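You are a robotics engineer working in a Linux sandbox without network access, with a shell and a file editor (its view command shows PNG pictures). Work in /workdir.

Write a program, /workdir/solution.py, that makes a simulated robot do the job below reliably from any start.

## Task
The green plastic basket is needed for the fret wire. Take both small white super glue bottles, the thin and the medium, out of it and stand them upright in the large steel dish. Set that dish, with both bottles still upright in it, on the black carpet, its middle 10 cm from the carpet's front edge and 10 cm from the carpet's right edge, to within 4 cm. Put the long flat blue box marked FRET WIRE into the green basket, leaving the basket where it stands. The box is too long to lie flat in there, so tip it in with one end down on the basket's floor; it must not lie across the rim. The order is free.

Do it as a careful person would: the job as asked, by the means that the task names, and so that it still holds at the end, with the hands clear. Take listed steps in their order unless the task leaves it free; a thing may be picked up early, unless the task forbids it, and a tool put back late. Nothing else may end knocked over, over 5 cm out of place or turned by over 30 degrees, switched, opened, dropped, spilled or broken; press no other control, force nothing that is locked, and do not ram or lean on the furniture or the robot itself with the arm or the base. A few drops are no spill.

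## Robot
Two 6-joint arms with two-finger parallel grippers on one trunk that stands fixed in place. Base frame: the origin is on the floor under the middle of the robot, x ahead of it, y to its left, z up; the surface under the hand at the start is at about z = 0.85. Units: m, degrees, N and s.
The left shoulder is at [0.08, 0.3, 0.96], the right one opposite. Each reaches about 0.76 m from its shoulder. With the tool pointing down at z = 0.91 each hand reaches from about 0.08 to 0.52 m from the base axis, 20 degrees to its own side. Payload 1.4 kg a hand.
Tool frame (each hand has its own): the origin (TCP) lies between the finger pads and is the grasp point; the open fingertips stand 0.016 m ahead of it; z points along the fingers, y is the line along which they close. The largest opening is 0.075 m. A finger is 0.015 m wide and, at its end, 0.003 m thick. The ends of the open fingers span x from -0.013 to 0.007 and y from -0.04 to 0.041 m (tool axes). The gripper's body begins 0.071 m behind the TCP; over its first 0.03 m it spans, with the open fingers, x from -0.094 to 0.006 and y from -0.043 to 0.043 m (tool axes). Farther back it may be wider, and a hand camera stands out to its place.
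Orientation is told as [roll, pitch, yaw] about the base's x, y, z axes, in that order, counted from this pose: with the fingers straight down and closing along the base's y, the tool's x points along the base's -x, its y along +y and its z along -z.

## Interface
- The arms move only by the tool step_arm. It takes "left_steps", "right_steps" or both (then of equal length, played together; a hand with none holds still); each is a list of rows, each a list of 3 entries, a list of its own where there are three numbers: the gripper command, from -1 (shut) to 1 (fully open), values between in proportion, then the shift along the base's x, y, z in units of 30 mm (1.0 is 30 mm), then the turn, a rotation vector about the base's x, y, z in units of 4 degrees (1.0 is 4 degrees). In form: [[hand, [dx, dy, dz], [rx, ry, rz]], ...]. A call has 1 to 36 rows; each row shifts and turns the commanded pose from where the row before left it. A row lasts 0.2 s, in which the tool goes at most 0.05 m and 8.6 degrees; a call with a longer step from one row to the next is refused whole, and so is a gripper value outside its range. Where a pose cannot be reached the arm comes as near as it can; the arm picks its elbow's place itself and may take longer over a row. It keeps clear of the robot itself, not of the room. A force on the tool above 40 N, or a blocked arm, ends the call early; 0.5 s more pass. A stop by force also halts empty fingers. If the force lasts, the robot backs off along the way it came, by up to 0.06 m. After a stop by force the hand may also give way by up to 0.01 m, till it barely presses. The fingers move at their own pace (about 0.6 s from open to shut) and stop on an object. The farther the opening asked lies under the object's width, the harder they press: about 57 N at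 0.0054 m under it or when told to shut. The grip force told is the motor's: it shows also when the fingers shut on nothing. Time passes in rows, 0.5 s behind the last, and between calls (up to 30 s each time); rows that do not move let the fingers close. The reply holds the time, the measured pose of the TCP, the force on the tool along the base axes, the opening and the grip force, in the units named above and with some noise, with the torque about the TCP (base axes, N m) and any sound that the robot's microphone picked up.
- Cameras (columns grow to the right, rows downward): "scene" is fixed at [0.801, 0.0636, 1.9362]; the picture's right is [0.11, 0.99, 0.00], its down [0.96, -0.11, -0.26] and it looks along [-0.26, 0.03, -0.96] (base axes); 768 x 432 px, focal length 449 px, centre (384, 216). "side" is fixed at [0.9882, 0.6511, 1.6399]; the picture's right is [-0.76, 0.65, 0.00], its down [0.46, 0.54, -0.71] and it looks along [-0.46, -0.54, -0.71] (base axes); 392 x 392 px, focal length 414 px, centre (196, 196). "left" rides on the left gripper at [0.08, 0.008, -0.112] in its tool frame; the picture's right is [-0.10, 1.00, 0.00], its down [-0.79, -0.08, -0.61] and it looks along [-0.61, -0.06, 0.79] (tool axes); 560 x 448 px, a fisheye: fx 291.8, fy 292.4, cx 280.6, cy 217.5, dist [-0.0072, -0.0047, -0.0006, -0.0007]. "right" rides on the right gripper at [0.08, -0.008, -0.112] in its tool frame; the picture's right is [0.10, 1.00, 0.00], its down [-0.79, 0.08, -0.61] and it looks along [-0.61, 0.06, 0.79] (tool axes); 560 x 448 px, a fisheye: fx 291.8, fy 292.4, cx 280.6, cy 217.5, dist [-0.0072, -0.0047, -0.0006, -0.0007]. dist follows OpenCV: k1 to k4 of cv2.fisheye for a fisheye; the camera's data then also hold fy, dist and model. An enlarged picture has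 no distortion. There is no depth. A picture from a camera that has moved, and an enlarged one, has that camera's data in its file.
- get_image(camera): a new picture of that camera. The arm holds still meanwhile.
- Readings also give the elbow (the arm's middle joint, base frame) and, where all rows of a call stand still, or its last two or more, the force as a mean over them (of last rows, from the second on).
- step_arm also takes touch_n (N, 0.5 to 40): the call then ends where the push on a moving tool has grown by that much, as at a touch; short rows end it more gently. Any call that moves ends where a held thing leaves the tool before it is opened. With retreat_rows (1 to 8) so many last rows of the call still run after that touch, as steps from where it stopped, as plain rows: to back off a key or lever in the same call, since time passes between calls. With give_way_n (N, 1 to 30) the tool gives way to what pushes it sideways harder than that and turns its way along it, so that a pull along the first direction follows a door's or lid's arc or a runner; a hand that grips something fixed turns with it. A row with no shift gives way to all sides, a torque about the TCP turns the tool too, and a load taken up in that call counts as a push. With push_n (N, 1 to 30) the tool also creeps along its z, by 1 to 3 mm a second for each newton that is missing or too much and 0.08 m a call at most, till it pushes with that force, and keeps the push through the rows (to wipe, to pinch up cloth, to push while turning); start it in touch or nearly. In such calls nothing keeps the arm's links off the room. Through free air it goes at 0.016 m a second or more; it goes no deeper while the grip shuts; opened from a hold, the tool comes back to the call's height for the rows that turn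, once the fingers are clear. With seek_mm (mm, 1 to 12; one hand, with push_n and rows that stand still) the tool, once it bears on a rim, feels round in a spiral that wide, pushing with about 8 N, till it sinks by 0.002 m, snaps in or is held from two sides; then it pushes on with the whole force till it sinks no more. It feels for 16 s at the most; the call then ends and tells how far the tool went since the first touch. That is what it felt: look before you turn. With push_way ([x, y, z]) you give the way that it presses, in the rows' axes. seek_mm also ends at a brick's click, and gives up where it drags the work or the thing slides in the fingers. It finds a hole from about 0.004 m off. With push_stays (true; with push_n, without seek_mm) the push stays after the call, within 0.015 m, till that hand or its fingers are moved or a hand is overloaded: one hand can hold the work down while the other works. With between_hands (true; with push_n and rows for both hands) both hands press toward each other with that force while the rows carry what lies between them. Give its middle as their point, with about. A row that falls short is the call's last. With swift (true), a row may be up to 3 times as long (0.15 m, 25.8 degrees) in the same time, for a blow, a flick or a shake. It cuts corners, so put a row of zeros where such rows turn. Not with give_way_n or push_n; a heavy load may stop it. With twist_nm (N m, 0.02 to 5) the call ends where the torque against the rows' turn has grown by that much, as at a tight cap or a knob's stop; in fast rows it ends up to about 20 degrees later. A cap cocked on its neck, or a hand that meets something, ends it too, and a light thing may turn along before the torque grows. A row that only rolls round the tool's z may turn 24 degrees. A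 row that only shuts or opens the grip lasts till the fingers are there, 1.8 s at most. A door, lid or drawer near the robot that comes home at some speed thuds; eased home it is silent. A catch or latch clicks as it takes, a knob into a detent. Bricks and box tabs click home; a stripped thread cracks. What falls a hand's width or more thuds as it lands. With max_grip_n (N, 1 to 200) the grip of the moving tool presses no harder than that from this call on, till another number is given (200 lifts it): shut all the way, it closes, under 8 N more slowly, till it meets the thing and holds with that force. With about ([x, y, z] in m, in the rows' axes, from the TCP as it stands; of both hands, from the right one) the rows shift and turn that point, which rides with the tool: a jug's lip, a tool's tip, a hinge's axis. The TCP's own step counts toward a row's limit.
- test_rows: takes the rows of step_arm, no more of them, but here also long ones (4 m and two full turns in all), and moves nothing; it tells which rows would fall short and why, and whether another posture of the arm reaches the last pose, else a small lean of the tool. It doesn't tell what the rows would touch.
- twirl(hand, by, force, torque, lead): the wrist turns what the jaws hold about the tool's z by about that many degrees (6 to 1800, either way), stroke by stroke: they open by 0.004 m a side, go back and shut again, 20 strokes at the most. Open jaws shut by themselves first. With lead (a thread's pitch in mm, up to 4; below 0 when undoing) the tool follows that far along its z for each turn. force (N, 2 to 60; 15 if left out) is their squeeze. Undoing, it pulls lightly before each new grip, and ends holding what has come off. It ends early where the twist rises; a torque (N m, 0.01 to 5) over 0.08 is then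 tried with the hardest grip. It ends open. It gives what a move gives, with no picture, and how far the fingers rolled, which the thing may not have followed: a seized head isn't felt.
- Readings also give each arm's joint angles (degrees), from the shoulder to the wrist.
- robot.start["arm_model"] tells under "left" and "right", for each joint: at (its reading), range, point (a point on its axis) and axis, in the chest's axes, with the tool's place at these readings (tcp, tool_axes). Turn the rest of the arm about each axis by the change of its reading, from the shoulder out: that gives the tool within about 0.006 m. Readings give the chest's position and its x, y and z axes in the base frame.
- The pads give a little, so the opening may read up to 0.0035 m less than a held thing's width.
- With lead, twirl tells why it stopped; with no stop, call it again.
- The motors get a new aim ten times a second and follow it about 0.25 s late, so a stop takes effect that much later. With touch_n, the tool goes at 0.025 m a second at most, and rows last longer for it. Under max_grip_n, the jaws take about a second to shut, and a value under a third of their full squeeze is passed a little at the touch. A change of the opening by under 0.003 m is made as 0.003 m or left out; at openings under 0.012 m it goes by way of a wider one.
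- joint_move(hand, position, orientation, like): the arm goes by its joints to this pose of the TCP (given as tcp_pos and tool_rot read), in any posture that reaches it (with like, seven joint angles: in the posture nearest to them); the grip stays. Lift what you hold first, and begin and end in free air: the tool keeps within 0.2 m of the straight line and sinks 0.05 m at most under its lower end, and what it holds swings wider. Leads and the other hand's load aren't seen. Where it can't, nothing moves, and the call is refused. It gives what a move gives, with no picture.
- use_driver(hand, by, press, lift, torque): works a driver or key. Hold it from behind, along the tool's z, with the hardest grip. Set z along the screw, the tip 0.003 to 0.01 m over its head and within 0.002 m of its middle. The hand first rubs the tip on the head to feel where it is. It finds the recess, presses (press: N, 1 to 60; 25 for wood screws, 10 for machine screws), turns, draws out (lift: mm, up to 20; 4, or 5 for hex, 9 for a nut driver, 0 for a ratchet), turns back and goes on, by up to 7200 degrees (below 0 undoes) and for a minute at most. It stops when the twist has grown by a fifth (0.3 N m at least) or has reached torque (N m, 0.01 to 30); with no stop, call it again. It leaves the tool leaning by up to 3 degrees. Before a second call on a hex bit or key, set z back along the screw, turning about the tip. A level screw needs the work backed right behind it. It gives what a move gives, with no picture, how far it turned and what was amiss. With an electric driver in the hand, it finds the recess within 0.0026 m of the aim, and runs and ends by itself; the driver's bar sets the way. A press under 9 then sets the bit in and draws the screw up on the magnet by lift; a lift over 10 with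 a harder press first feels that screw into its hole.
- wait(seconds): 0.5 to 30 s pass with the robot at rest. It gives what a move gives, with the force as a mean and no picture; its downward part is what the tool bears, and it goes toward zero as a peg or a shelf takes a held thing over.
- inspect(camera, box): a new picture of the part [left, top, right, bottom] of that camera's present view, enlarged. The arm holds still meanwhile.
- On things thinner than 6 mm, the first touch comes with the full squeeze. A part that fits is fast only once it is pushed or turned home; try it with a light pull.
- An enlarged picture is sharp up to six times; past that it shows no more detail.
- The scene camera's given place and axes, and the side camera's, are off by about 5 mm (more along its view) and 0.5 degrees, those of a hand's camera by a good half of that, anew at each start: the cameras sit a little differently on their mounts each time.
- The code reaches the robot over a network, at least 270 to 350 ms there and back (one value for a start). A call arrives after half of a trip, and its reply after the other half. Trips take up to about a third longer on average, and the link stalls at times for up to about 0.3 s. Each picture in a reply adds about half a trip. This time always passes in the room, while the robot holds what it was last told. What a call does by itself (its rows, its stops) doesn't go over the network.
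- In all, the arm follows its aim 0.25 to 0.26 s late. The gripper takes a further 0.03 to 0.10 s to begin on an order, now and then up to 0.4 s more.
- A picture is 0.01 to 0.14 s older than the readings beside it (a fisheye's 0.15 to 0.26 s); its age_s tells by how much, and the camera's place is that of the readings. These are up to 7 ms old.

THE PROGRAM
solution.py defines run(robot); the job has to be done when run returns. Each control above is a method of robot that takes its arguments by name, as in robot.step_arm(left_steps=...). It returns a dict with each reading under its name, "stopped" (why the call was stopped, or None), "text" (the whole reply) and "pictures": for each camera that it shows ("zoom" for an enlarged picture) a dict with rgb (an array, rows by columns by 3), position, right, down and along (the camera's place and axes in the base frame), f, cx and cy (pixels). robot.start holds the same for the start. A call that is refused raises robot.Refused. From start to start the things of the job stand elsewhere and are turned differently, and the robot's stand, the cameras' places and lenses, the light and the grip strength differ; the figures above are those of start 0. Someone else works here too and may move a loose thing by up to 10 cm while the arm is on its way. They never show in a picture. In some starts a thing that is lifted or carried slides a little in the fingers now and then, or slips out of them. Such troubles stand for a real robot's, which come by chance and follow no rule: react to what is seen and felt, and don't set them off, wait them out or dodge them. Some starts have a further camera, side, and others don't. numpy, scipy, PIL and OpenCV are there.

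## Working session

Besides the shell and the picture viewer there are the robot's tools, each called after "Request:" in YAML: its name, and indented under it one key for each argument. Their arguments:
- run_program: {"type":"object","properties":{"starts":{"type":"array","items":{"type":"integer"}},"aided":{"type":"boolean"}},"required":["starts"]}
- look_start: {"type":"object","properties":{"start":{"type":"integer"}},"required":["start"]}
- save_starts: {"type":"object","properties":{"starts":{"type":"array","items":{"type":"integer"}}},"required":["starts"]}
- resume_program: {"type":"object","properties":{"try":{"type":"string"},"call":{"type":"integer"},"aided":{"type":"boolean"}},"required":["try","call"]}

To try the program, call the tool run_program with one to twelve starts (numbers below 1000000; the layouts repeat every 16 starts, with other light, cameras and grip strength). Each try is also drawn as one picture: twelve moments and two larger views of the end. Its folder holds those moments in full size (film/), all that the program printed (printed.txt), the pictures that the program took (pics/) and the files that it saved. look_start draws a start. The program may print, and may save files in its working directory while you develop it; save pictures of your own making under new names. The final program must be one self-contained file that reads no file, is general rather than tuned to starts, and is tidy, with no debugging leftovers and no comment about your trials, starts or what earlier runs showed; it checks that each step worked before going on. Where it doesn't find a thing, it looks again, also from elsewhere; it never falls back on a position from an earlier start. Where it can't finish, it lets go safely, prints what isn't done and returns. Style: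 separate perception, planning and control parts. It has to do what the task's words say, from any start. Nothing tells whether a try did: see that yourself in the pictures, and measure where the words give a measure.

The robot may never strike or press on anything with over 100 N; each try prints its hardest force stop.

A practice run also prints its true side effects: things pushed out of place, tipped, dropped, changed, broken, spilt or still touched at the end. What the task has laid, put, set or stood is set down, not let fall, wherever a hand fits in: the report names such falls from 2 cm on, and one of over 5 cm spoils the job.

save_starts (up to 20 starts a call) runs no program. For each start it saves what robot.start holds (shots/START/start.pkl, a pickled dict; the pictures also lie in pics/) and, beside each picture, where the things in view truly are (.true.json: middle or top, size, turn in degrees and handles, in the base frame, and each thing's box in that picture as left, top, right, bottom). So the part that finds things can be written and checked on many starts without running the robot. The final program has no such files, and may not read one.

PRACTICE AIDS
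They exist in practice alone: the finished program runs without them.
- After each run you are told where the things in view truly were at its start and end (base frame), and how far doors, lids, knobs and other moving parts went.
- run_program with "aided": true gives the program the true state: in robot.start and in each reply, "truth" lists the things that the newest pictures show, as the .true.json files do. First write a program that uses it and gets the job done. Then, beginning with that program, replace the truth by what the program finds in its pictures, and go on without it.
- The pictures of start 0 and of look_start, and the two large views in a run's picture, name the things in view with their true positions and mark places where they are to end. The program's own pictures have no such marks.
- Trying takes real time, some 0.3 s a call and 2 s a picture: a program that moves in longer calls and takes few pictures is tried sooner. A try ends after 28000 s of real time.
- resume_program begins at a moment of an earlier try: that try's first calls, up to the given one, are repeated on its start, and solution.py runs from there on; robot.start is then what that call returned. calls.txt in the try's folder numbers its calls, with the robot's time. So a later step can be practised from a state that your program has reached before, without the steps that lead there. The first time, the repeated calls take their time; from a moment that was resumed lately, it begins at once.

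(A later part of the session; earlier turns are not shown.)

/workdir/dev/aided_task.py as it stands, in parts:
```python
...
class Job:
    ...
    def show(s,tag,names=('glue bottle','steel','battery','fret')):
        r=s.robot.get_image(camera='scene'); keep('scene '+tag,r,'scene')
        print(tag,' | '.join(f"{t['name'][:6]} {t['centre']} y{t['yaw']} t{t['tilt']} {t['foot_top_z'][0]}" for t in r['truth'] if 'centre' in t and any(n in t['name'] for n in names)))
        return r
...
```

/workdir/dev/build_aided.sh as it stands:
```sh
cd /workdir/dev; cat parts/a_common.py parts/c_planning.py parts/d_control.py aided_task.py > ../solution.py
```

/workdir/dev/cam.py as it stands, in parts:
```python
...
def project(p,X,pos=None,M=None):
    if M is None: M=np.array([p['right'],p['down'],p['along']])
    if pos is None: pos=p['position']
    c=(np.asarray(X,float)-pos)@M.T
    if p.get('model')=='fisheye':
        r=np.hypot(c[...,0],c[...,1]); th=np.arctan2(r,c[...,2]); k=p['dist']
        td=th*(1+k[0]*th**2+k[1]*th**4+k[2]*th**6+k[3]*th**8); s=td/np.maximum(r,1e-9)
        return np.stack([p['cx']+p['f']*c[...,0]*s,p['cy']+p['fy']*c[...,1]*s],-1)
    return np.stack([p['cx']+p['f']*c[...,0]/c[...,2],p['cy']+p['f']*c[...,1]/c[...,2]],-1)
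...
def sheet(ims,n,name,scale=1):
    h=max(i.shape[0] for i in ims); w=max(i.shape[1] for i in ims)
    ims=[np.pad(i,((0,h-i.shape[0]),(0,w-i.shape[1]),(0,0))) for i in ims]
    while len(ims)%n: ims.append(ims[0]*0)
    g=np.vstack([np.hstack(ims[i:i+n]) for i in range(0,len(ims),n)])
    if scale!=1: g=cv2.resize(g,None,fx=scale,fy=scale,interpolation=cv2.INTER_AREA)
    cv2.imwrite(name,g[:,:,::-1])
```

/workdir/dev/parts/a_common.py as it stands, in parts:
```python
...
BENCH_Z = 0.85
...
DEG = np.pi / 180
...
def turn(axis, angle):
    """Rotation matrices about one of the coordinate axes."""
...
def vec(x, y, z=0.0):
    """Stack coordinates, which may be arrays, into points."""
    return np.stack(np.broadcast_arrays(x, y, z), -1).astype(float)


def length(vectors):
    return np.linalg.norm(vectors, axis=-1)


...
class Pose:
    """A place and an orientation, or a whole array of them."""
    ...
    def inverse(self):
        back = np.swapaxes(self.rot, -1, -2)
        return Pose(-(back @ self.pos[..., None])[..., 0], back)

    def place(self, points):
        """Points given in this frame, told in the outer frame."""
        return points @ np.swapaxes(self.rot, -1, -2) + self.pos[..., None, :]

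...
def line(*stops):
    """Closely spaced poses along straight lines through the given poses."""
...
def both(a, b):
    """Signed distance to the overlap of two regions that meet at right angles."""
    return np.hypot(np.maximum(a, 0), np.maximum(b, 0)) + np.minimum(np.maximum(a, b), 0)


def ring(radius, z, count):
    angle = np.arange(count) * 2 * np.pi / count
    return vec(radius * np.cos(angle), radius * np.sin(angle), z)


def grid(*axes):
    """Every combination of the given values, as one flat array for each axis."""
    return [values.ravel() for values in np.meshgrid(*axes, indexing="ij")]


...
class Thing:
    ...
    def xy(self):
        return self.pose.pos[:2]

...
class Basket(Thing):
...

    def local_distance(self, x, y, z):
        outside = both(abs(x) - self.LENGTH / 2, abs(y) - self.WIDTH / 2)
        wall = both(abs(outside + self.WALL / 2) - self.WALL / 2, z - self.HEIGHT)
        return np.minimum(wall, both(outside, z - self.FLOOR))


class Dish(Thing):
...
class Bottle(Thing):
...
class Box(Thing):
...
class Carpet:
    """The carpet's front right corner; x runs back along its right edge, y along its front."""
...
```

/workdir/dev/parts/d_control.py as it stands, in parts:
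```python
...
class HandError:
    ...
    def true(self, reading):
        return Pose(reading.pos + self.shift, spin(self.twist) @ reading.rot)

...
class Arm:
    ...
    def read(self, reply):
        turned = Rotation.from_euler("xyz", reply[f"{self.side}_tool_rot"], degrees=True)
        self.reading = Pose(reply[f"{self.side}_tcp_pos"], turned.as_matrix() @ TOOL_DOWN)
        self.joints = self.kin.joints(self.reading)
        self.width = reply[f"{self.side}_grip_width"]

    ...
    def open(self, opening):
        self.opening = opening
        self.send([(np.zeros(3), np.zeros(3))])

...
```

View /workdir/pics/v.png

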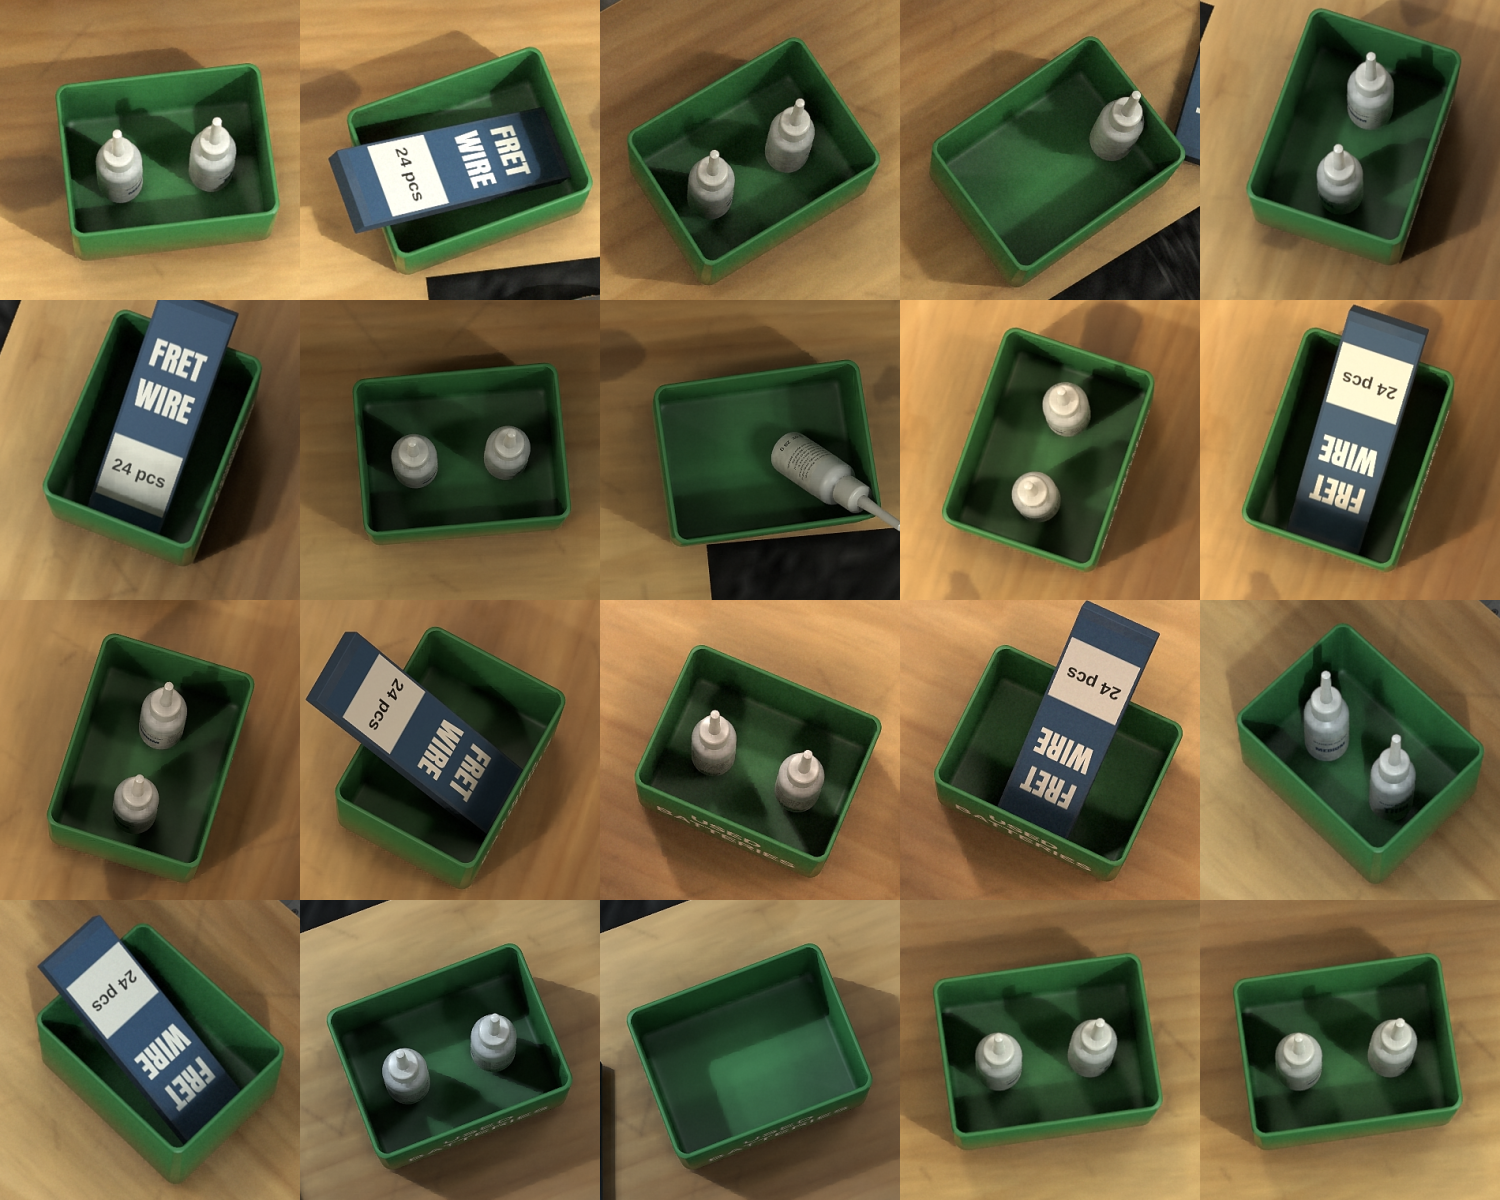

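```bash
cd /workdir; cat > dev/v4.py <<'E'
import pickle,sys,cv2,glob,numpy as np
sys.path.insert(0,'dev'); from cam import *
ims=[]
for d in sys.argv[1].split(','):
    L=pickle.load(open(glob.glob('runs/'+d)[0]+'/log.pkl','rb'))
    for t in sys.argv[2:]:
        Z=[e for e in L if e['tag']=='hand '+t]
        ims.append(Z[-1]['pic']['rgb'][:360,40:520] if Z else np.zeros((360,480,3),np.uint8))
sheet(ims,len(sys.argv)-2,'pics/v4.png',0.66)
E
python dev/v4.py 007_start16,007_start18,007_start20,007_start23 'bottle pre' 'bottle hover' 'dish pre' 'box pre' 'box hover'
```

```text
(no output)
```

View /workdir/pics/v4.png

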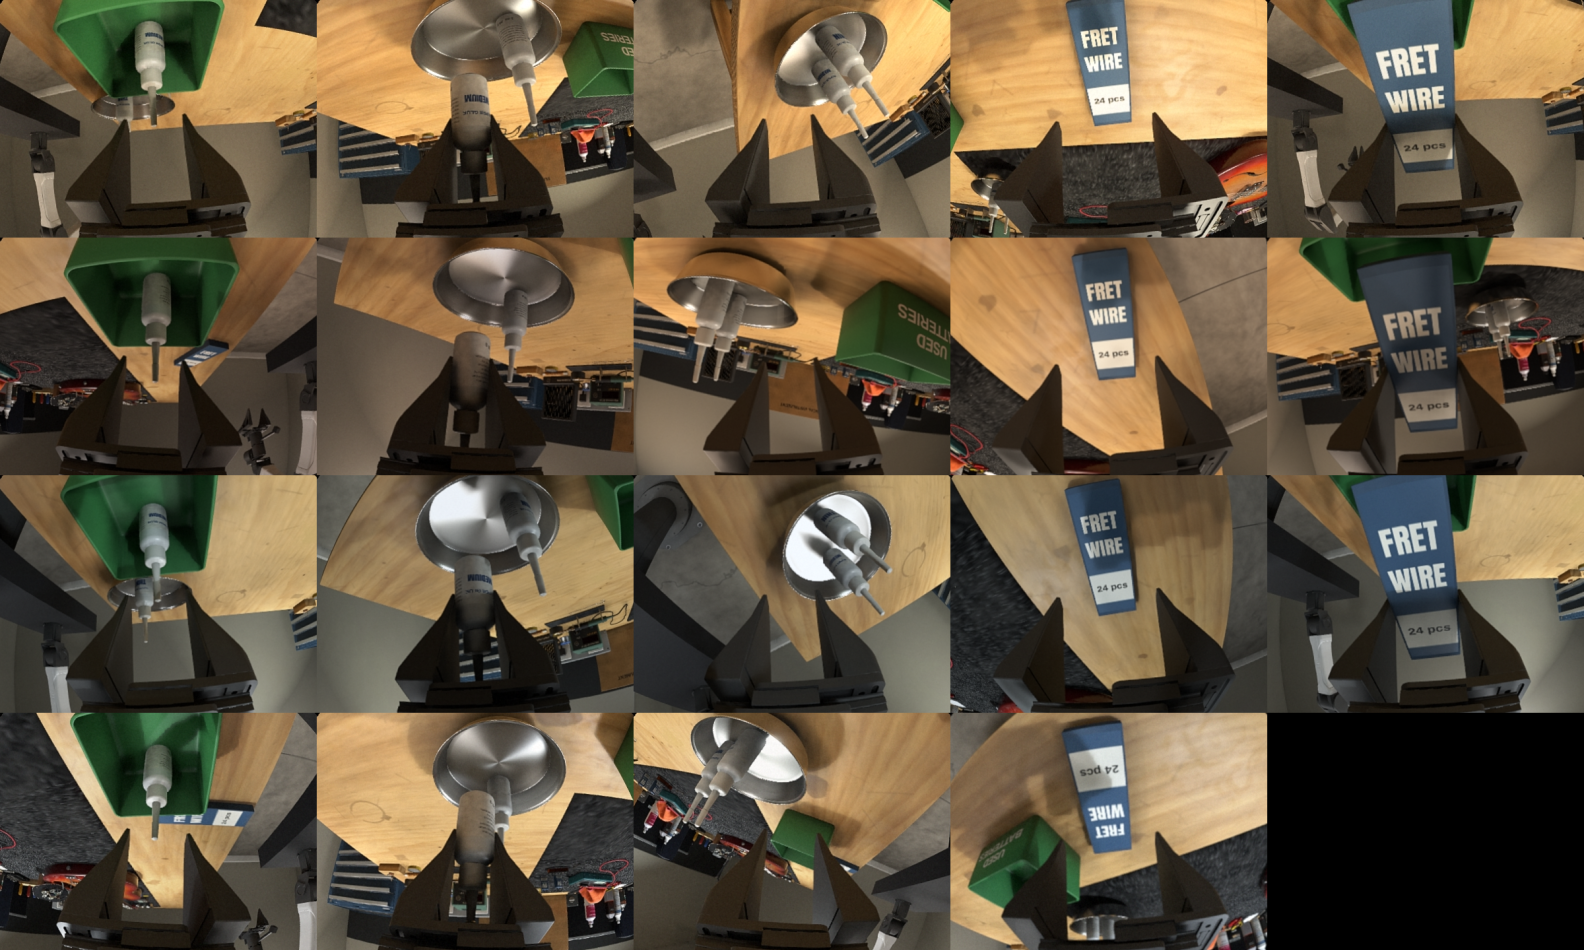

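```bash
cd /workdir/dev; cat > parts/b_perception.py <<'E'
# ======================================================================================
# Perception: finding the things by fitting their outlines to the pictures
# ======================================================================================

def soft(value, width):
    """A soft step from 0 to 1 round value = 0."""
    return 0.5 + 0.5 * np.tanh(value / width)


class View:
    """A picture with its camera, its colour classes and its edges."""

    def __init__(self, picture):
        self.picture = picture
        self.camera = Pose(picture["position"], np.column_stack([picture[k] for k in ("right", "down", "along")]))
        self.rgb = cv2.GaussianBlur(picture["rgb"].astype(np.float32), (0, 0), 0.8)
        self.free = np.ones(self.rgb.shape[:2], np.float32)
        self.fields = {}

    def pixels(self, points):
        """Pixels, as complex numbers, of points given in the camera's frame."""
        across, depth = points[..., X] + 1j * points[..., Y], points[..., Z]
        if "dist" in self.picture:
            angle = np.arctan2(abs(across), depth)
            flat = across / (abs(across) + 1e-9) * angle * np.polyval([*self.picture["dist"][::-1], 1], angle**2)
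        else:
            flat = across / np.maximum(depth, 1e-3)
        f, cx, cy = (self.picture[k] for k in ("f", "cx", "cy"))
        return flat.real * f + cx - 0.5 + 1j * (flat.imag * self.picture.get("fy", f) + cy - 0.5)

    def project(self, points):
        return self.pixels((points - self.camera.pos) @ self.camera.rot)

    def scale(self, point):
        """Pixels to the metre at a point."""
        return self.picture["f"] / length(point - self.camera.pos)

    @staticmethod
    def sample(image, pixels):
        """An image's values at pixels; nought outside it."""
        flat = pixels.astype(np.complex64).ravel()
        padded = np.concatenate([flat, np.zeros(-len(flat) % 1024, np.complex64)])
        values = cv2.remap(image, padded.view(np.float32).reshape(-1, 1024, 2), None, cv2.INTER_LINEAR)
        return values.reshape(len(padded), -1)[:len(flat)].reshape(pixels.shape + image.shape[2:])

    def hide(self, points, margin):
        """Leave out the part of the picture that the hull of these points covers."""
        pixels = self.project(points)
        hull = cv2.convexHull(np.column_stack([pixels.real, pixels.imag]).clip(-3000, 3000).astype(np.int32))
        cv2.fillConvexPoly(self.free, hull, 0)
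        cv2.polylines(self.free, [hull], True, 0, 2 * margin)

    def colour(self, name):
        """How much each pixel belongs to a colour class, from 0 to 1."""
        red, green, blue = np.moveaxis(np.log(self.rgb + 6), -1, 0)
        if name == "green":
            return soft(green - np.maximum(red, blue) - 0.13, 0.08)
        if name == "blue":
            return soft(np.minimum(blue - red - 0.25, blue - green - 0.04), 0.08)
        wood = soft(np.minimum(red - blue - 0.5, 3 * (red - green) - 0.15), 0.1)
        if name == "wood":
            return wood
        if name == "not wood":
            return 1 - wood
        lit = soft(green - np.log(62), 0.2)
        if name == "dark":
            return (1 - wood) * (1 - self.colour("green")) * (1 - soft(green - np.log(80), 0.2))
        return lit * (1 - wood) * soft(red - green + 0.2, 0.08)

    def gradient(self, image):
        return (cv2.Sobel(image, cv2.CV_32F, 1, 0) + 1j * cv2.Sobel(image, cv2.CV_32F, 0, 1)) / 8

    def edges(self):
        """Thin edges whose size tells how clear they are and whose phase is twice their normal's angle."""
        doubled = (self.gradient(2 * np.sqrt(self.rgb + 10)) ** 2).mean(-1)
        strength = np.sqrt(abs(doubled)).astype(np.float32)
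        rows, columns = np.indices(strength.shape)
        here, step = columns + 1j * rows, np.exp(0.5j * np.angle(doubled))
        crest = strength >= np.maximum(self.sample(strength, here + step), self.sample(strength, here - step))
        faint = 0.1 + 2 * np.median(strength)
        return crest * doubled / (strength**2 + faint**2) * np.maximum(abs(step.real), abs(step.imag))

    def evidence(self, cue, pixels, normals, blur):
        """How well an outline with these outward normals is borne out: 1 at best, 0 by chance."""
        blur = 2 ** (np.round(2 * np.log2(max(blur, 1.0))) / 2)
        if cue not in self.fields:
            field = self.edges() if cue == "edge" else -self.gradient(self.colour(cue))
            self.fields[cue] = np.dstack([field.real, field.imag]).astype(np.float32) * self.free[..., None]
        if (cue, blur) not in self.fields:
            width = blur if cue == "edge" else np.hypot(blur, 0.9)
            self.fields[cue, blur] = cv2.GaussianBlur(self.fields[cue], (0, 0), blur) * np.float32(2.5 * width)
        field = self.sample(self.fields[cue, blur], pixels)
        phase = normals**2 if cue == "edge" else normals
        return field[..., 0] * phase.real + field[..., 1] * phase.imag


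class Frustum:
    """A convex body between two level rings, each given by its height, half sizes and corner radius."""

    def __init__(self, low, high, spacing):
        half_x, half_y, corner = high[1:]
        arc = np.linspace(0, 1, max(int(np.pi / 2 * corner / spacing), 3) + 1)
        angle, sign_x, sign_y = [], [], []
        for quarter, (a, b) in enumerate(((1, 1), (-1, 1), (-1, -1), (1, -1))):
            count = int(2 * ((half_y if quarter % 2 else half_x) - corner) / spacing)
            slide = np.linspace(1, -1, count + 2)[1:-1]
            angle += [(quarter + arc) * np.pi / 2, np.full(count, (quarter + 1) * np.pi / 2)]
            sign_x += [np.full(len(arc), a), a * (np.ones(count) if quarter % 2 else slide)]
            sign_y += [np.full(len(arc), b), b * (slide if quarter % 2 else np.ones(count))]
        angle, sign_x, sign_y = map(np.concatenate, (angle, sign_x, sign_y))
        self.low, self.high = (vec(sign_x * (x - r) + r * np.cos(angle), sign_y * (y - r) + r * np.sin(angle), z)
                               for z, x, y, r in (low, high))
        spans = length(np.roll(self.high, -1, 0) - np.roll(self.high, 1, 0)) / 2
        self.along = vec(-np.sin(angle), np.cos(angle)) * spans[:, None]
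        self.normal = np.cross(self.along, self.high - self.low)
        self.rungs = (np.arange(max(int((high[0] - low[0]) / spacing), 1)) + 0.5)[:, None]

    @classmethod
    def round(cls, low_z, low_radius, high_z, high_radius, spacing):
        return cls((low_z,) + (low_radius,) * 3, (high_z,) + (high_radius,) * 3, spacing)

    def facing(self, eye):
        return eye @ self.normal.T > (self.low * self.normal).sum(-1)

    def rim(self, eye, upper):
        """Points, strokes, sense (0 inside the silhouette) and visibility of one ring."""
        points, sign = (self.high, 1.0) if upper else (self.low, -1.0)
        facing, over = self.facing(eye), sign * (eye[..., Z, None] - points[:, Z]) > 0
        shape = facing.shape + (3,)
        return (np.broadcast_to(points, shape), np.broadcast_to(self.along, shape),
                sign * (over * 1.0 - facing), over | facing)

    def flanks(self, eye):
        """The same for the two lines where the side turns away from the eye."""
        facing = self.facing(eye) * 1.0
        change = facing - np.roll(facing, -1, -1)
        parts = []
        for sign in (1.0, -1.0):
            index = (sign * change).argmax(-1)
            low, step = self.low[index, None], (self.high - self.low)[index, None] / len(self.rungs)
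            points = low + self.rungs * step
            seen = np.broadcast_to(change.any(-1)[..., None], points.shape[:-1])
            parts.append((points, np.broadcast_to(step, points.shape), sign * seen, seen))
        return parts

    def outline(self, eye):
        return [self.rim(eye, True), self.rim(eye, False), *self.flanks(eye)]


class Looks:
    """What a kind of thing looks like: its bodies, its colour and how telling that colour is."""

    def __init__(self, colour, colour_weight, *bodies):
        self.colour, self.colour_weight, self.bodies = colour, colour_weight, bodies

    def parts(self, eye):
        return [part for body in self.bodies for part in body.outline(eye)]

    def outline(self, eye):
        points, strokes, sense, seen = zip(*self.parts(eye))
        return np.concatenate(points, -2), np.concatenate(strokes, -2), np.concatenate(sense, -1), np.concatenate(seen, -1)


class DishLooks(Looks):
    """The outer wall mirrors the bench, so only the rim bounds the colour; the floor's edge shows, too."""

    def parts(self, eye):
        wall, inside = self.bodies
        rim, *rest = wall.outline(eye)
        points, strokes, sense, _ = inside.rim(eye, False)
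        floor = (points, strokes, sense, ~hidden_by(Dish(Pose()), points, eye))
        return [(*rim[:2], np.ones(rim[2].shape), rim[3])] + [(p, s, 0 * k, v) for p, s, k, v in rest + [floor]]


def hidden_by(vessel, points, eye):
    """Whether the wall of the basket or the dish lies between points and the eye."""
    rise = vessel.pose.pos[Z] + vessel.HEIGHT - points[..., Z]
    ray = eye[..., None, :] - points
    crossing = points + ray * (rise / np.maximum(ray[..., Z], 1e-6))[..., None]
    return (rise > 0) & (vessel.encloses(points) != vessel.encloses(crossing))


LOOKS = {
    Basket: Looks("green", 0.7, Frustum((0.0, 0.064, 0.049, 0.008), (0.07, 0.065, 0.05, 0.008), 0.005)),
    Dish: DishLooks("not wood", 0.3, Frustum.round(0.0, 0.066, 0.042, 0.074, 0.006),
                    Frustum.round(0.003, 0.061, 0.042, 0.072, 0.006)),
    Bottle: Looks("pale", 0.3, Frustum.round(0.0, 0.014, 0.053, 0.014, 0.005),
                  Frustum.round(0.06, 0.0088, 0.075, 0.0088, 0.005),
                  Frustum.round(0.075, 0.0038, 0.11, 0.0026, 0.005)),
    Box: Looks("blue", 0.6, Frustum((0.0, 0.08, 0.025, 0.0005), (0.014, 0.08, 0.025, 0.0005), 0.005)),
}


class Trace:
    """A thing's outline in a view, for a pose of the thing and of the camera, or arrays of them."""

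    def __init__(self, view, thing, camera=None, vessels=()):
        camera = camera or view.camera
        self.view, self.looks = view, LOOKS[type(thing)]
        self.in_camera = camera.inverse() @ thing.pose
        self.points, strokes, sense, seen = self.looks.outline(self.in_camera.inverse().pos)
        for vessel in vessels:
            seen = seen & ~hidden_by(vessel, thing.pose.place(self.points), camera.pos)
        self.pixels = view.pixels(self.in_camera.place(self.points))
        tangents = view.pixels(self.in_camera.place(self.points + 0.1 * strokes)) - self.pixels
        self.scale = view.picture["f"] / np.median(length(self.in_camera.pos))
        self.normals = 1j * tangents / (abs(tangents) + 1e-9) * np.where(sense < 0, -1, 1)
        self.weights = 10 * abs(tangents) / self.scale * seen * view.sample(view.free, self.pixels)
        self.bounding = sense != 0

    def evidence(self, blur, offsets=0.0):
        """The evidence at each point of the outline, moved outward by offsets; both are in metres."""
        pixels = self.pixels + offsets * self.scale * self.normals
        edge, colour = (self.view.evidence(cue, pixels, self.normals, blur * self.scale)
                        for cue in ("edge", self.looks.colour))
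        share = self.looks.colour_weight
        return (1 - share) * edge.clip(-1, 1) + share * colour.clip(-1, 1) * self.bounding

    def score(self, blur):
        """The length of outline that is borne out, less a share of all that ought to show."""
        return ((self.evidence(blur) - 0.15) * self.weights).sum(-1)

    def quality(self):
        """The share of the visible outline along which there is clear evidence close by."""
        near = self.evidence(0.0005, np.linspace(-0.0012, 0.0012, 5)[:, None]).max(0)
        return ((near > 0.22) * self.weights).sum() / (self.weights.sum() + 0.01)


def align(traces, start, spread, reaches):
    """Adjust parameters, by ever shorter searches across the outlines, till these lie on the edges.

    traces(parameters) gives the outlines; the parameters are expected within spread of nought.
    """
    values = np.array(start, float)
    for reach in reaches:
        nudged = traces(values + np.diag(spread) * 1e-3, True)
        rows, pulls = [np.eye(len(values))], [-values / spread]
        for trace, in_camera in zip(traces(values), nudged):
            moved = trace.view.pixels(in_camera.place(trace.points)) - trace.pixels
            slopes = (moved * trace.normals.conj()).real.T * 1e3 / trace.scale
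            offsets = np.linspace(-2.5, 2.5, 21)[:, None] * reach
            votes = np.maximum(trace.evidence(reach / 3, offsets), 0) ** 2 * np.exp(-0.5 * (offsets / reach) ** 2)
            total = votes.sum(0) + 1e-9
            trust = np.sqrt(trace.weights / 0.02 * total / (total + 0.3)) / (0.0004 + 0.4 * reach)
            rows.append(slopes * trust[:, None])
            pulls.append((votes * offsets).sum(0) / total * trust)
        values += spread * np.linalg.lstsq(np.vstack(rows), np.concatenate(pulls), rcond=None)[0]
    return values
E
python - <<'E'
p='parts/a_common.py'; s=open(p).read()
s=s.replace('''    def local_distance(self, x, y, z):
        outside = both(abs(x) - self.LENGTH / 2, abs(y) - self.WIDTH / 2)
        wall =''','''    def encloses(self, points):
        """Whether points lie within the rim, as seen from above."""
        local = (points - self.pose.pos) @ self.pose.rot
        return (abs(local[..., X]) < self.LENGTH / 2) & (abs(local[..., Y]) < self.WIDTH / 2)

    def local_distance(self, x, y, z):
        outside = both(abs(x) - self.LENGTH / 2, abs(y) - self.WIDTH / 2)
        wall =''')
s=s.replace('''    def local_distance(self, x, y, z):
        radius = np.hypot(x, y)
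        across =''','''    def encloses(self, points):
        """Whether points lie within the rim, as seen from above."""
        return length(points[..., :2] - self.xy) < self.RIM_RADIUS - 0.002

    def local_distance(self, x, y, z):
        radius = np.hypot(x, y)
        across =''')
open(p,'w').write(s)
E
cat > lab.py <<'E'
import sys,pickle,glob,time,json
sys.path.insert(0,'/workdir/dev')
from cam import sheet
exec(''.join(open('/workdir/dev/parts/'+p).read() for p in ('a_common.py','b_perception.py','c_planning.py')))
np.set_printoptions(precision=3,suppress=True,linewidth=200)
def logs(pat): return [(d.split('/')[-1],pickle.load(open(d+'/log.pkl','rb'))) for d in sorted(glob.glob('/workdir/runs/'+pat))]
def from_truth(truth):
    out={'bottles':[]}
    for t in truth:
        n=t['name']
        if n=='black bench carpet': out['carpet']=Carpet(Pose(np.array(t['top'])+[-0.16,-0.22,0]))
        if 'centre' not in t: continue
        pose=Pose([*t['centre'][:2],t['foot_top_z'][0]],turn(Z,t['yaw']*DEG))
        if 'super glue' in n: out['bottles'].append(Bottle(pose)); th=out['bottles'][-1]
        elif n=='steel parts dish': th=out['dish']=Dish(pose)
        elif n=='used battery box': th=out['basket']=Basket(pose)
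        elif n=='fret wire box': th=out['box']=Box(pose@Pose(rot=turn(Z,np.pi/2)))
        else: continue
        th.tilt=t['tilt']; th.centre=np.array(t['centre'])
    return out
def paint(img,tr,col=(255,0,255),nl=0):
    for p,n,w,b in zip(tr.pixels,tr.normals,tr.weights,tr.bounding):
        if w>1e-5 and abs(p)<3000:
            cv2.circle(img,(int(p.real*16),int(p.imag*16)),16,col if b else (0,255,255),-1,cv2.LINE_AA,4)
            if nl and b: cv2.line(img,(int(p.real),int(p.imag)),(int((p+nl*n).real),int((p+nl*n).imag)),col,1)
    return img
E
cat > p1.py <<'E'
from lab import *
L=logs('007_start20')[0][1]
ims=[]
for e in [[e for e in L if e['tag'].endswith('basket')][0],[e for e in L if e['tag'].endswith('dish')][3],[e for e in L if e['tag']=='hand bottle hover'][-1]]:
    v=View(e['pic']); T=from_truth(e['truth']); img=e['pic']['rgb'].copy()
    for th in [T['basket'],T['dish']]+T['bottles']: paint(img,Trace(v,th,vessels=[T['basket'],T['dish']] if isinstance(th,Bottle) else ()),nl=5)
    E=v.edges(); hsv=np.dstack([(np.angle(E)%(2*np.pi))/(2*np.pi)*179,np.full(E.shape,200),np.clip(abs(E),0,1)*255]).astype(np.uint8)
    cl=(np.dstack([v.colour('wood')*.6+v.colour('pale'),v.colour('green')+v.colour('pale'),v.colour('blue')+v.colour('pale')]).clip(0,1)*255).astype(np.uint8)
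    w=img.shape[1]//2
    ims+=[i[:432,w-230:w+230] for i in (img,cv2.cvtColor(hsv,cv2.COLOR_HSV2RGB),cl)]
sheet(ims,3,'../pics/v.png')
E
python p1.py
```

```text
(no output)
```

View /workdir/pics/v.png

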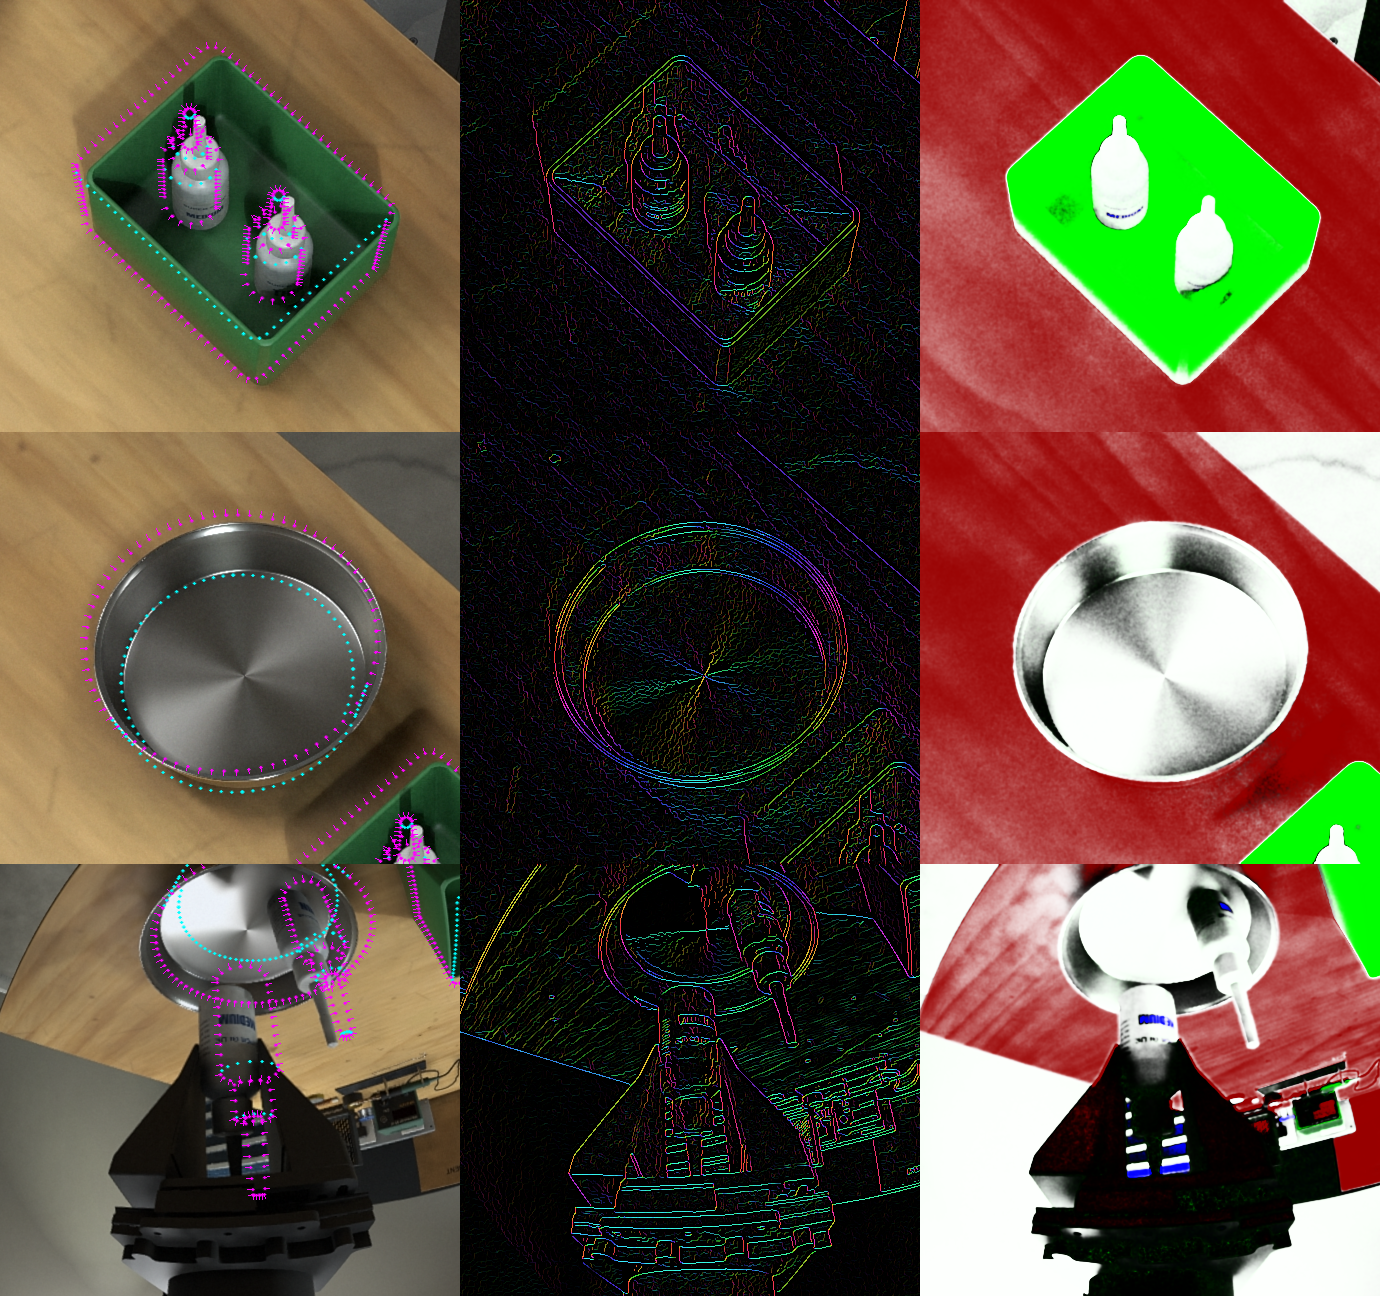

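```bash
cd /workdir/dev; sed -i 's/self.normals = 1j \* tangents \/ (abs(tangents) + 1e-9) \* np.where(sense < 0, -1, 1)/self.normals = 1j * tangents \/ (abs(tangents) + 1e-9) * np.where(sense < 0, -1, 1)/' parts/b_perception.py; cat > p2.py <<'E'
from lab import *
def stat(v,pts):
    px=v.project(pts); ok=(px.real>2)&(px.imag>2)&(px.real<v.rgb.shape[1]-2)&(px.imag<v.rgb.shape[0]-2)
    c=v.sample(v.rgb,px[ok]); 
    if not len(c): return '      -        '
    l=np.log(c+6); return '%5.2f %5.2f %3d'%(np.median(l[:,0]-l[:,1]),np.median(l[:,2]-l[:,1]),np.median(c[:,1]))
rng=np.random.default_rng(0)
print('       wood            green           blue            dish            bottle         carpet   | hand wood   green')
def row(name,pic,T,hands):
    v=View(pic); c=T['carpet'].pose.pos
    wood=vec(c[0]-rng.uniform(0.02,0.22,300),c[1]+rng.uniform(-0.45,0.4,300),.85)
    r=[stat(v,wood),stat(v,T['basket'].pose.place(vec(*grid([-.0635,.0635],np.linspace(-.04,.04,9),[.06])))),
       stat(v,T['box'].pose.place(vec(*grid(np.linspace(-.07,.07,15),[-.015,0,.015],[.014])))),stat(v,T['dish'].pose.place(ring(.04,.005,30))),
       stat(v,np.vstack([b.pose.place(ring(.004,.05,6)) for b in T['bottles']])),stat(v,c+vec(rng.uniform(.02,.2,100),rng.uniform(.02,.3,100)))]
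    for h in hands[:1]:
        hv=View(h['pic']); b=from_truth(h['truth'])['basket']
        r+=['|',stat(hv,vec(*(b.xy+rng.uniform(-.15,.1,(400,2))).T,.85)[length(rng.uniform(-1,1,(400,2)))>0]),stat(hv,b.pose.place(vec(*grid([-.04,0,.04],[-.045,.045],[.03,.05]))))]
    print(name[-7:],' '.join(r))
for n,L in logs('00[67]*'):
    row(n,L[0]['pic'],from_truth(L[0]['truth']),[e for e in L if e['tag']=='hand bottle pre'])
for n in (1,2,5,6,7,8,9,10,11,12,14,15):
    st=pickle.load(open(f'../shots/{n}/start.pkl','rb')); T=from_truth(json.load(open(f'../shots/{n}/pics/000_scene.true.json'))['things'])
    if 'box' in T and 'dish' in T: row('%7d'%n,st['pictures']['scene'],T,[])
E
python p2.py
```

```text
       wood            green           blue            dish            bottle         carpet   | hand wood   green
_start0  0.22 -0.45 149 -0.04 -0.49  73 -0.05  0.03 133  0.06 -0.14 100 -0.05 -0.16 135  0.01 -0.06  52 |  0.05 -0.44 101 -0.37 -0.45  88
start13  0.24 -0.46 121 -0.13 -0.46  89 -0.05 -0.01 134  0.07 -0.12  87  0.02 -0.11 151  0.02 -0.08  37 |  0.23 -0.45  98 -0.46 -0.65  70
_start3  0.21 -0.41 136 -0.52 -0.56  76 -0.07  0.03 173  0.00 -0.00 254 -0.03 -0.04 166 -0.01 -0.03  39 |  0.24 -0.46  82 -0.42 -0.63  58
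_start4  0.23 -0.46 108 -0.19 -0.55  58 -0.19  0.10  76  0.04 -0.10 115  0.01 -0.10 134  0.01 -0.08  31 |  0.21 -0.53  67 -0.49 -0.68  47
start16  0.27 -0.50 156 -0.25 -0.54 111 -0.02 -0.00 202  0.07 -0.11 234  0.07 -0.14 215  0.08 -0.14  46 |  0.21 -0.57  92 -0.57 -0.67  56
start17  0.28 -0.47 115 -0.02 -0.46  65 -0.06  0.02 112  0.04 -0.04 230  0.06 -0.11 145  0.07 -0.10  33 |  0.14 -0.46  70 -0.50 -0.68  60
start18  0.27 -0.41 145 -0.01 -0.43  90 -0.02 -0.00 142  0.03 -0.07 245  0.06 -0.09 174  0.08 -0.07  40 |  0.22 -0.48  81 -0.39 -0.52  67
start20  0.17 -0.39 129 -0.25 -0.41  82 -0.09  0.08 169  0.01 -0.05  93 -0.04 -0.02 177 -0.04  0.00  40 | -0.04 -0.41  79 -0.72 -0.53  46
start23  0.14 -0.31 135 -0.27 -0.41  69 -0.21  0.18 109 -0.04  0.02 246 -0.06 -0.00 153 -0.07  0.04  37 |  0.11 -0.39  87 -0.68 -0.55  57
start29  0.21 -0.45 133 -0.20 -0.48  89 -0.09  0.03 175  0.05 -0.12  89 -0.02 -0.07 198 -0.02 -0.06  42 |  0.04 -0.50  78 -0.59 -0.63  53
      1  0.25 -0.38 149 -0.43 -0.56  94  0.04 -0.01  85  0.05 -0.02 167  0.03 -0.03 178  0.05 -0.02  50
      2  0.21 -0.35 106 -0.18 -0.52  62  0.04 -0.07  46  0.09 -0.10 118  0.04 -0.10 125  0.05 -0.07  35
      5  0.24 -0.43  99  0.03 -0.42  58 -0.03  0.01 105  0.12 -0.13  83  0.03 -0.10 134  0.06 -0.08  39
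      6  0.23 -0.38 107 -0.06 -0.42  61  0.02 -0.06 163  0.00 -0.01 254  0.06 -0.13 113  0.06 -0.09  32
      7  0.27 -0.37 115 -0.16 -0.37  89 -0.00  0.10 109  0.11 -0.05  81  0.05 -0.02 167  0.07  0.00  35
      8  0.19 -0.38 120 -0.05 -0.35  66 -0.11  0.12 136  0.02 -0.06  93 -0.03 -0.03 157 -0.03  0.00  39
      9  0.19 -0.35  86 -0.44 -0.52  69 -0.14  0.17  79  0.05 -0.02  65 -0.03  0.03 137 -0.00  0.04  35
     10  0.20 -0.36 125 -0.20 -0.41  96 -0.11  0.11 134  0.03 -0.03 138 -0.01 -0.01 175 -0.01  0.03  42
     11  0.19 -0.37 103 -0.40 -0.44  97 -0.05  0.03  86  0.03 -0.05 118 -0.02 -0.02 168 -0.00 -0.00  42
     12  0.24 -0.34 110 -0.11 -0.40  55  0.04  0.03  63  0.07 -0.02  81 -0.01  0.01 106  0.02  0.06  32
     14  0.18 -0.34  96 -0.18 -0.60  43 -0.07  0.02  74  0.04 -0.08  84 -0.04 -0.10  76 -0.01 -0.02  35
     15  0.25 -0.46 118  0.10 -0.49 105  0.06 -0.11  64  0.07 -0.11 162  0.03 -0.11 137  0.05 -0.10  36
```

```bash
cd /workdir/dev; python - <<'E'
p='parts/b_perception.py'; s=open(p).read()
s=s.replace("self.normals = 1j * tangents / (abs(tangents) + 1e-9) * np.where(sense < 0, -1, 1)","self.normals = 1j * tangents / (abs(tangents) + 1e-9) * np.where(sense < 0, 1, -1)")
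s=s.replace('''    def __init__(self, picture):
        self.picture = picture
''','''    def __init__(self, picture, balance=0.0):
        self.picture, self.balance = picture, balance
''')
a=s.index("    def colour(self, name):"); b=s.index("    def gradient(")
s=s[:a]+'''    def bench_balance(self):
        """The camera's colour cast and brightness, as logarithms, judged by the wooden bench."""
        bench = vec(*grid(np.arange(0.36, 0.72, 0.005), np.arange(-0.5, 0.5, 0.005), [BENCH_Z]))
        seen = np.log(self.sample(self.rgb, self.project(bench)) + 6)
        wooden = (seen[:, 0] - seen[:, 2] > 0.3) & (seen[:, 0] > seen[:, 1]) & (seen[:, 1] > np.log(50))
        return np.median(seen[wooden], 0) - self.WOOD if wooden.sum() > 50 else 0.0

    def colour(self, name):
        """How much each pixel belongs to a colour class, from 0 to 1."""
        red, green, blue = np.moveaxis(np.log(self.rgb + 6) - np.float32(self.balance), -1, 0)
        brightness = green - self.WOOD[1]
        greenness = soft(np.minimum(green - red - 0.12, green - blue - 0.1), 0.08)
        woodness = soft(np.minimum(red - blue - 0.27, 2 * (red - green)), 0.08)
        classes = {
            "green": lambda: greenness,
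            "blue": lambda: soft(np.minimum(blue - red - 0.22, 2 * (blue - green) - 0.1), 0.1),
            "wood": lambda: woodness,
            "not wood": lambda: 1 - woodness,
            "dark": lambda: (1 - woodness) * (1 - greenness) * soft(-0.55 - brightness, 0.2),
            "pale": lambda: (1 - woodness) * soft(red - green + 0.2, 0.08) * soft(brightness + 0.75, 0.2),
        }
        return classes[name]().astype(np.float32)

'''+s[b:]
s=s.replace('''    """A picture with its camera, its colour classes and its edges."""
''','''    """A picture with its camera, its colour classes and its edges."""

    WOOD = np.log([154.0, 125.0, 87.0])
''')
s=s.replace("    def gradient(self, image):","    @staticmethod\n    def gradient(image):")
a=s.index("def align(")
s=s[:a]+'''class Fit:
    """Adjusts parameters until the outlines of things lie on the edges in pictures.

    arrange(parameters) gives, for each sighting, the view, the thing, the camera's pose and the
    vessels that may hide the thing. The parameters are expected within spread of their centre.
    """

    def __init__(self, arrange, spread, centre=None):
        self.arrange, self.spread = arrange, np.array(spread, float)
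        self.centre = centre

    def traces(self, values):
        return [Trace(*sighting) for sighting in self.arrange(values)]

    def score(self, values, blur):
        total = sum(trace.score(blur) for trace in self.traces(values))
        return total if self.centre is None else total - 0.004 * length((values - self.centre) / self.spread) ** 2

    def refine(self, start, reach):
        """Search across the outlines, first within reach and then ever closer."""
        values, centre = np.array(start, float), start if self.centre is None else self.centre
        for reach in np.append(np.geomspace(reach, 0.0007, int(2 * np.log2(reach / 0.0005)) + 1), 0.0007):
            rows, pulls = [np.eye(len(values))], [(centre - values) / self.spread]
            nudged = self.arrange(values + np.diag(self.spread) * 1e-3)
            for trace, (view, thing, camera, _) in zip(self.traces(values), nudged):
                moved = view.pixels((camera.inverse() @ thing.pose).place(trace.points)) - trace.pixels
                slopes = (moved * trace.normals.conj()).real.T * 1e3 / trace.scale
                offsets = np.linspace(-2.5, 2.5, 21)[:, None] * reach
                votes = np.maximum(trace.evidence(reach / 3, offsets), 0) ** 3 * np.exp(-0.5 * (offsets / reach) ** 2)
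                total = votes.sum(0) + 1e-9
                trust = np.sqrt(trace.weights / 0.015 * total / (total + 0.1)) / (0.0003 + 0.3 * reach)
                rows.append(slopes * trust[:, None])
                pulls.append((votes * offsets).sum(0) / total * trust)
            values += self.spread * np.linalg.lstsq(np.vstack(rows), np.concatenate(pulls), rcond=None)[0]
        return values

    def best(self, starts, blur, tries=4):
        """Refine the most promising of many starts, and give the best outcome with its score."""
        scores = np.concatenate([self.score(part, blur) for part in np.array_split(starts, len(starts) // 2000 + 1)])
        outcomes = []
        while len(outcomes) < tries and np.isfinite(scores.max()):
            start = starts[scores.argmax()]
            scores[length((starts - start) / self.spread) < 0.7] = -np.inf
            outcomes.append(self.refine(start, 1.2 * blur))
        scores = [self.score(values, 0.0007) for values in outcomes]
        return outcomes[np.argmax(scores)], max(scores)
'''
s=s.replace('''    def __init__(self, view, thing, camera=None, vessels=()):
        camera = camera or view.camera
''','''    def __init__(self, view, thing, camera, vessels=()):
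''')
open(p,'w').write(s)
E
cat > p3.py <<'E'
from lab import *
def level(v): return Pose(vec(v[...,0],v[...,1],v[...,2]),turn(Z,v[...,3]))
ims=[]
for name in ('007_start20','007_start23','006_start3'):
  L=logs(name)[0][1]; bal=View(L[0]['pic']).bench_balance()
  for e,keys in (([e for e in L if e['tag'].endswith('basket')][0],['basket','bottles']),([e for e in L if e['tag'].endswith('dish')][-1],['dish','bottles']),([e for e in L if e['tag'].endswith('box')][0],['box'])):
    v=View(e['pic'],bal); T=from_truth(e['truth']); S=2; img=cv2.resize(e['pic']['rgb'],None,fx=S,fy=S,interpolation=cv2.INTER_CUBIC)
    for th in [T[keys[0]]]+(T['bottles'] if len(keys)>1 else []):
        ves=[T[keys[0]]] if isinstance(th,Bottle) else ()
        t0=time.time()
        fit=Fit(lambda x:[(v,type(th)(level(x)),v.camera,ves)],[0.01,0.01,1e-5,0.1])
        x,y=grid(np.arange(-.02,.021,.003),np.arange(-.02,.021,.003))
        r,sc=fit.best(np.column_stack([x+th.xy[0],y+th.xy[1],x*0+th.pose.pos[2],x*0+th.pose.yaw]),0.002)
        tr=fit.traces(r)[0]; print(name,th.NAME,(r[:2]-th.xy)*1000,'yaw %.1f'%np.degrees(r[3]-th.pose.yaw),'score %.3f q %.2f t %.2f'%(sc,tr.quality(),time.time()-t0))
        if not ves: T[keys[0]]=type(th)(level(r)); th0=th
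        tr.pixels=(tr.pixels+.5)*S-.5; paint(img,tr)
    h,w=img.shape[:2]; ims.append(img[h//2-330:h//2+310,w//2-320:w//2+320])
sheet(ims,3,'../pics/v.png',0.8)
E
python p3.py
```

```text
007_start20 basket [14.383 18.986] yaw 0.0 score -0.061 q 0.08 t 0.11
007_start20 bottle [-0.391  6.33 ] yaw 4.7 score 0.050 q 0.75 t 0.05
007_start20 bottle [0.249 6.986] yaw 2.5 score 0.035 q 0.80 t 0.03
007_start20 dish [-1.768  7.069] yaw -0.1 score 0.252 q 0.83 t 0.12
007_start20 bottle [-1.739  5.844] yaw 0.7 score 0.092 q 0.94 t 0.04
007_start20 bottle [-1.547  5.847] yaw 1.9 score 0.089 q 0.90 t 0.03
007_start20 box [ -2.285 -15.606] yaw 0.7 score 0.019 q 0.40 t 0.09
007_start23 basket [-8.57   6.218] yaw 0.1 score -0.023 q 0.34 t 0.11
007_start23 bottle [-5.367  2.997] yaw 2.2 score 0.075 q 0.87 t 0.04
007_start23 bottle [-5.824  3.439] yaw 4.2 score 0.057 q 0.80 t 0.03
007_start23 dish [-7.645  3.5  ] yaw -0.2 score 0.175 q 0.72 t 0.11
007_start23 bottle [-6.721  3.093] yaw 6.4 score 0.067 q 0.82 t 0.05
007_start23 bottle [-8.523  2.644] yaw 3.3 score 0.061 q 0.88 t 0.03
007_start23 box [-12.154  -4.1  ] yaw -0.1 score 0.057 q 0.75 t 0.09
006_start3 basket [-1.724 -6.125] yaw 0.2 score 0.002 q 0.56 t 0.09
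006_start3 bottle [ 0.149 -6.642] yaw 3.7 score 0.056 q 0.87 t 0.04
006_start3 bottle [-0.05  -6.489] yaw 5.2 score 0.025 q 0.74 t 0.03
006_start3 dish [ 0.357 -6.52 ] yaw -2.4 score 0.186 q 0.67 t 0.10
006_start3 bottle [ 3.168 -7.158] yaw 9.5 score 0.058 q 0.82 t 0.05
006_start3 bottle [ 1.982 -6.537] yaw 5.9 score 0.042 q 0.77 t 0.03
006_start3 box [-15.75   21.139] yaw 0.2 score 0.021 q 0.58 t 0.09
```

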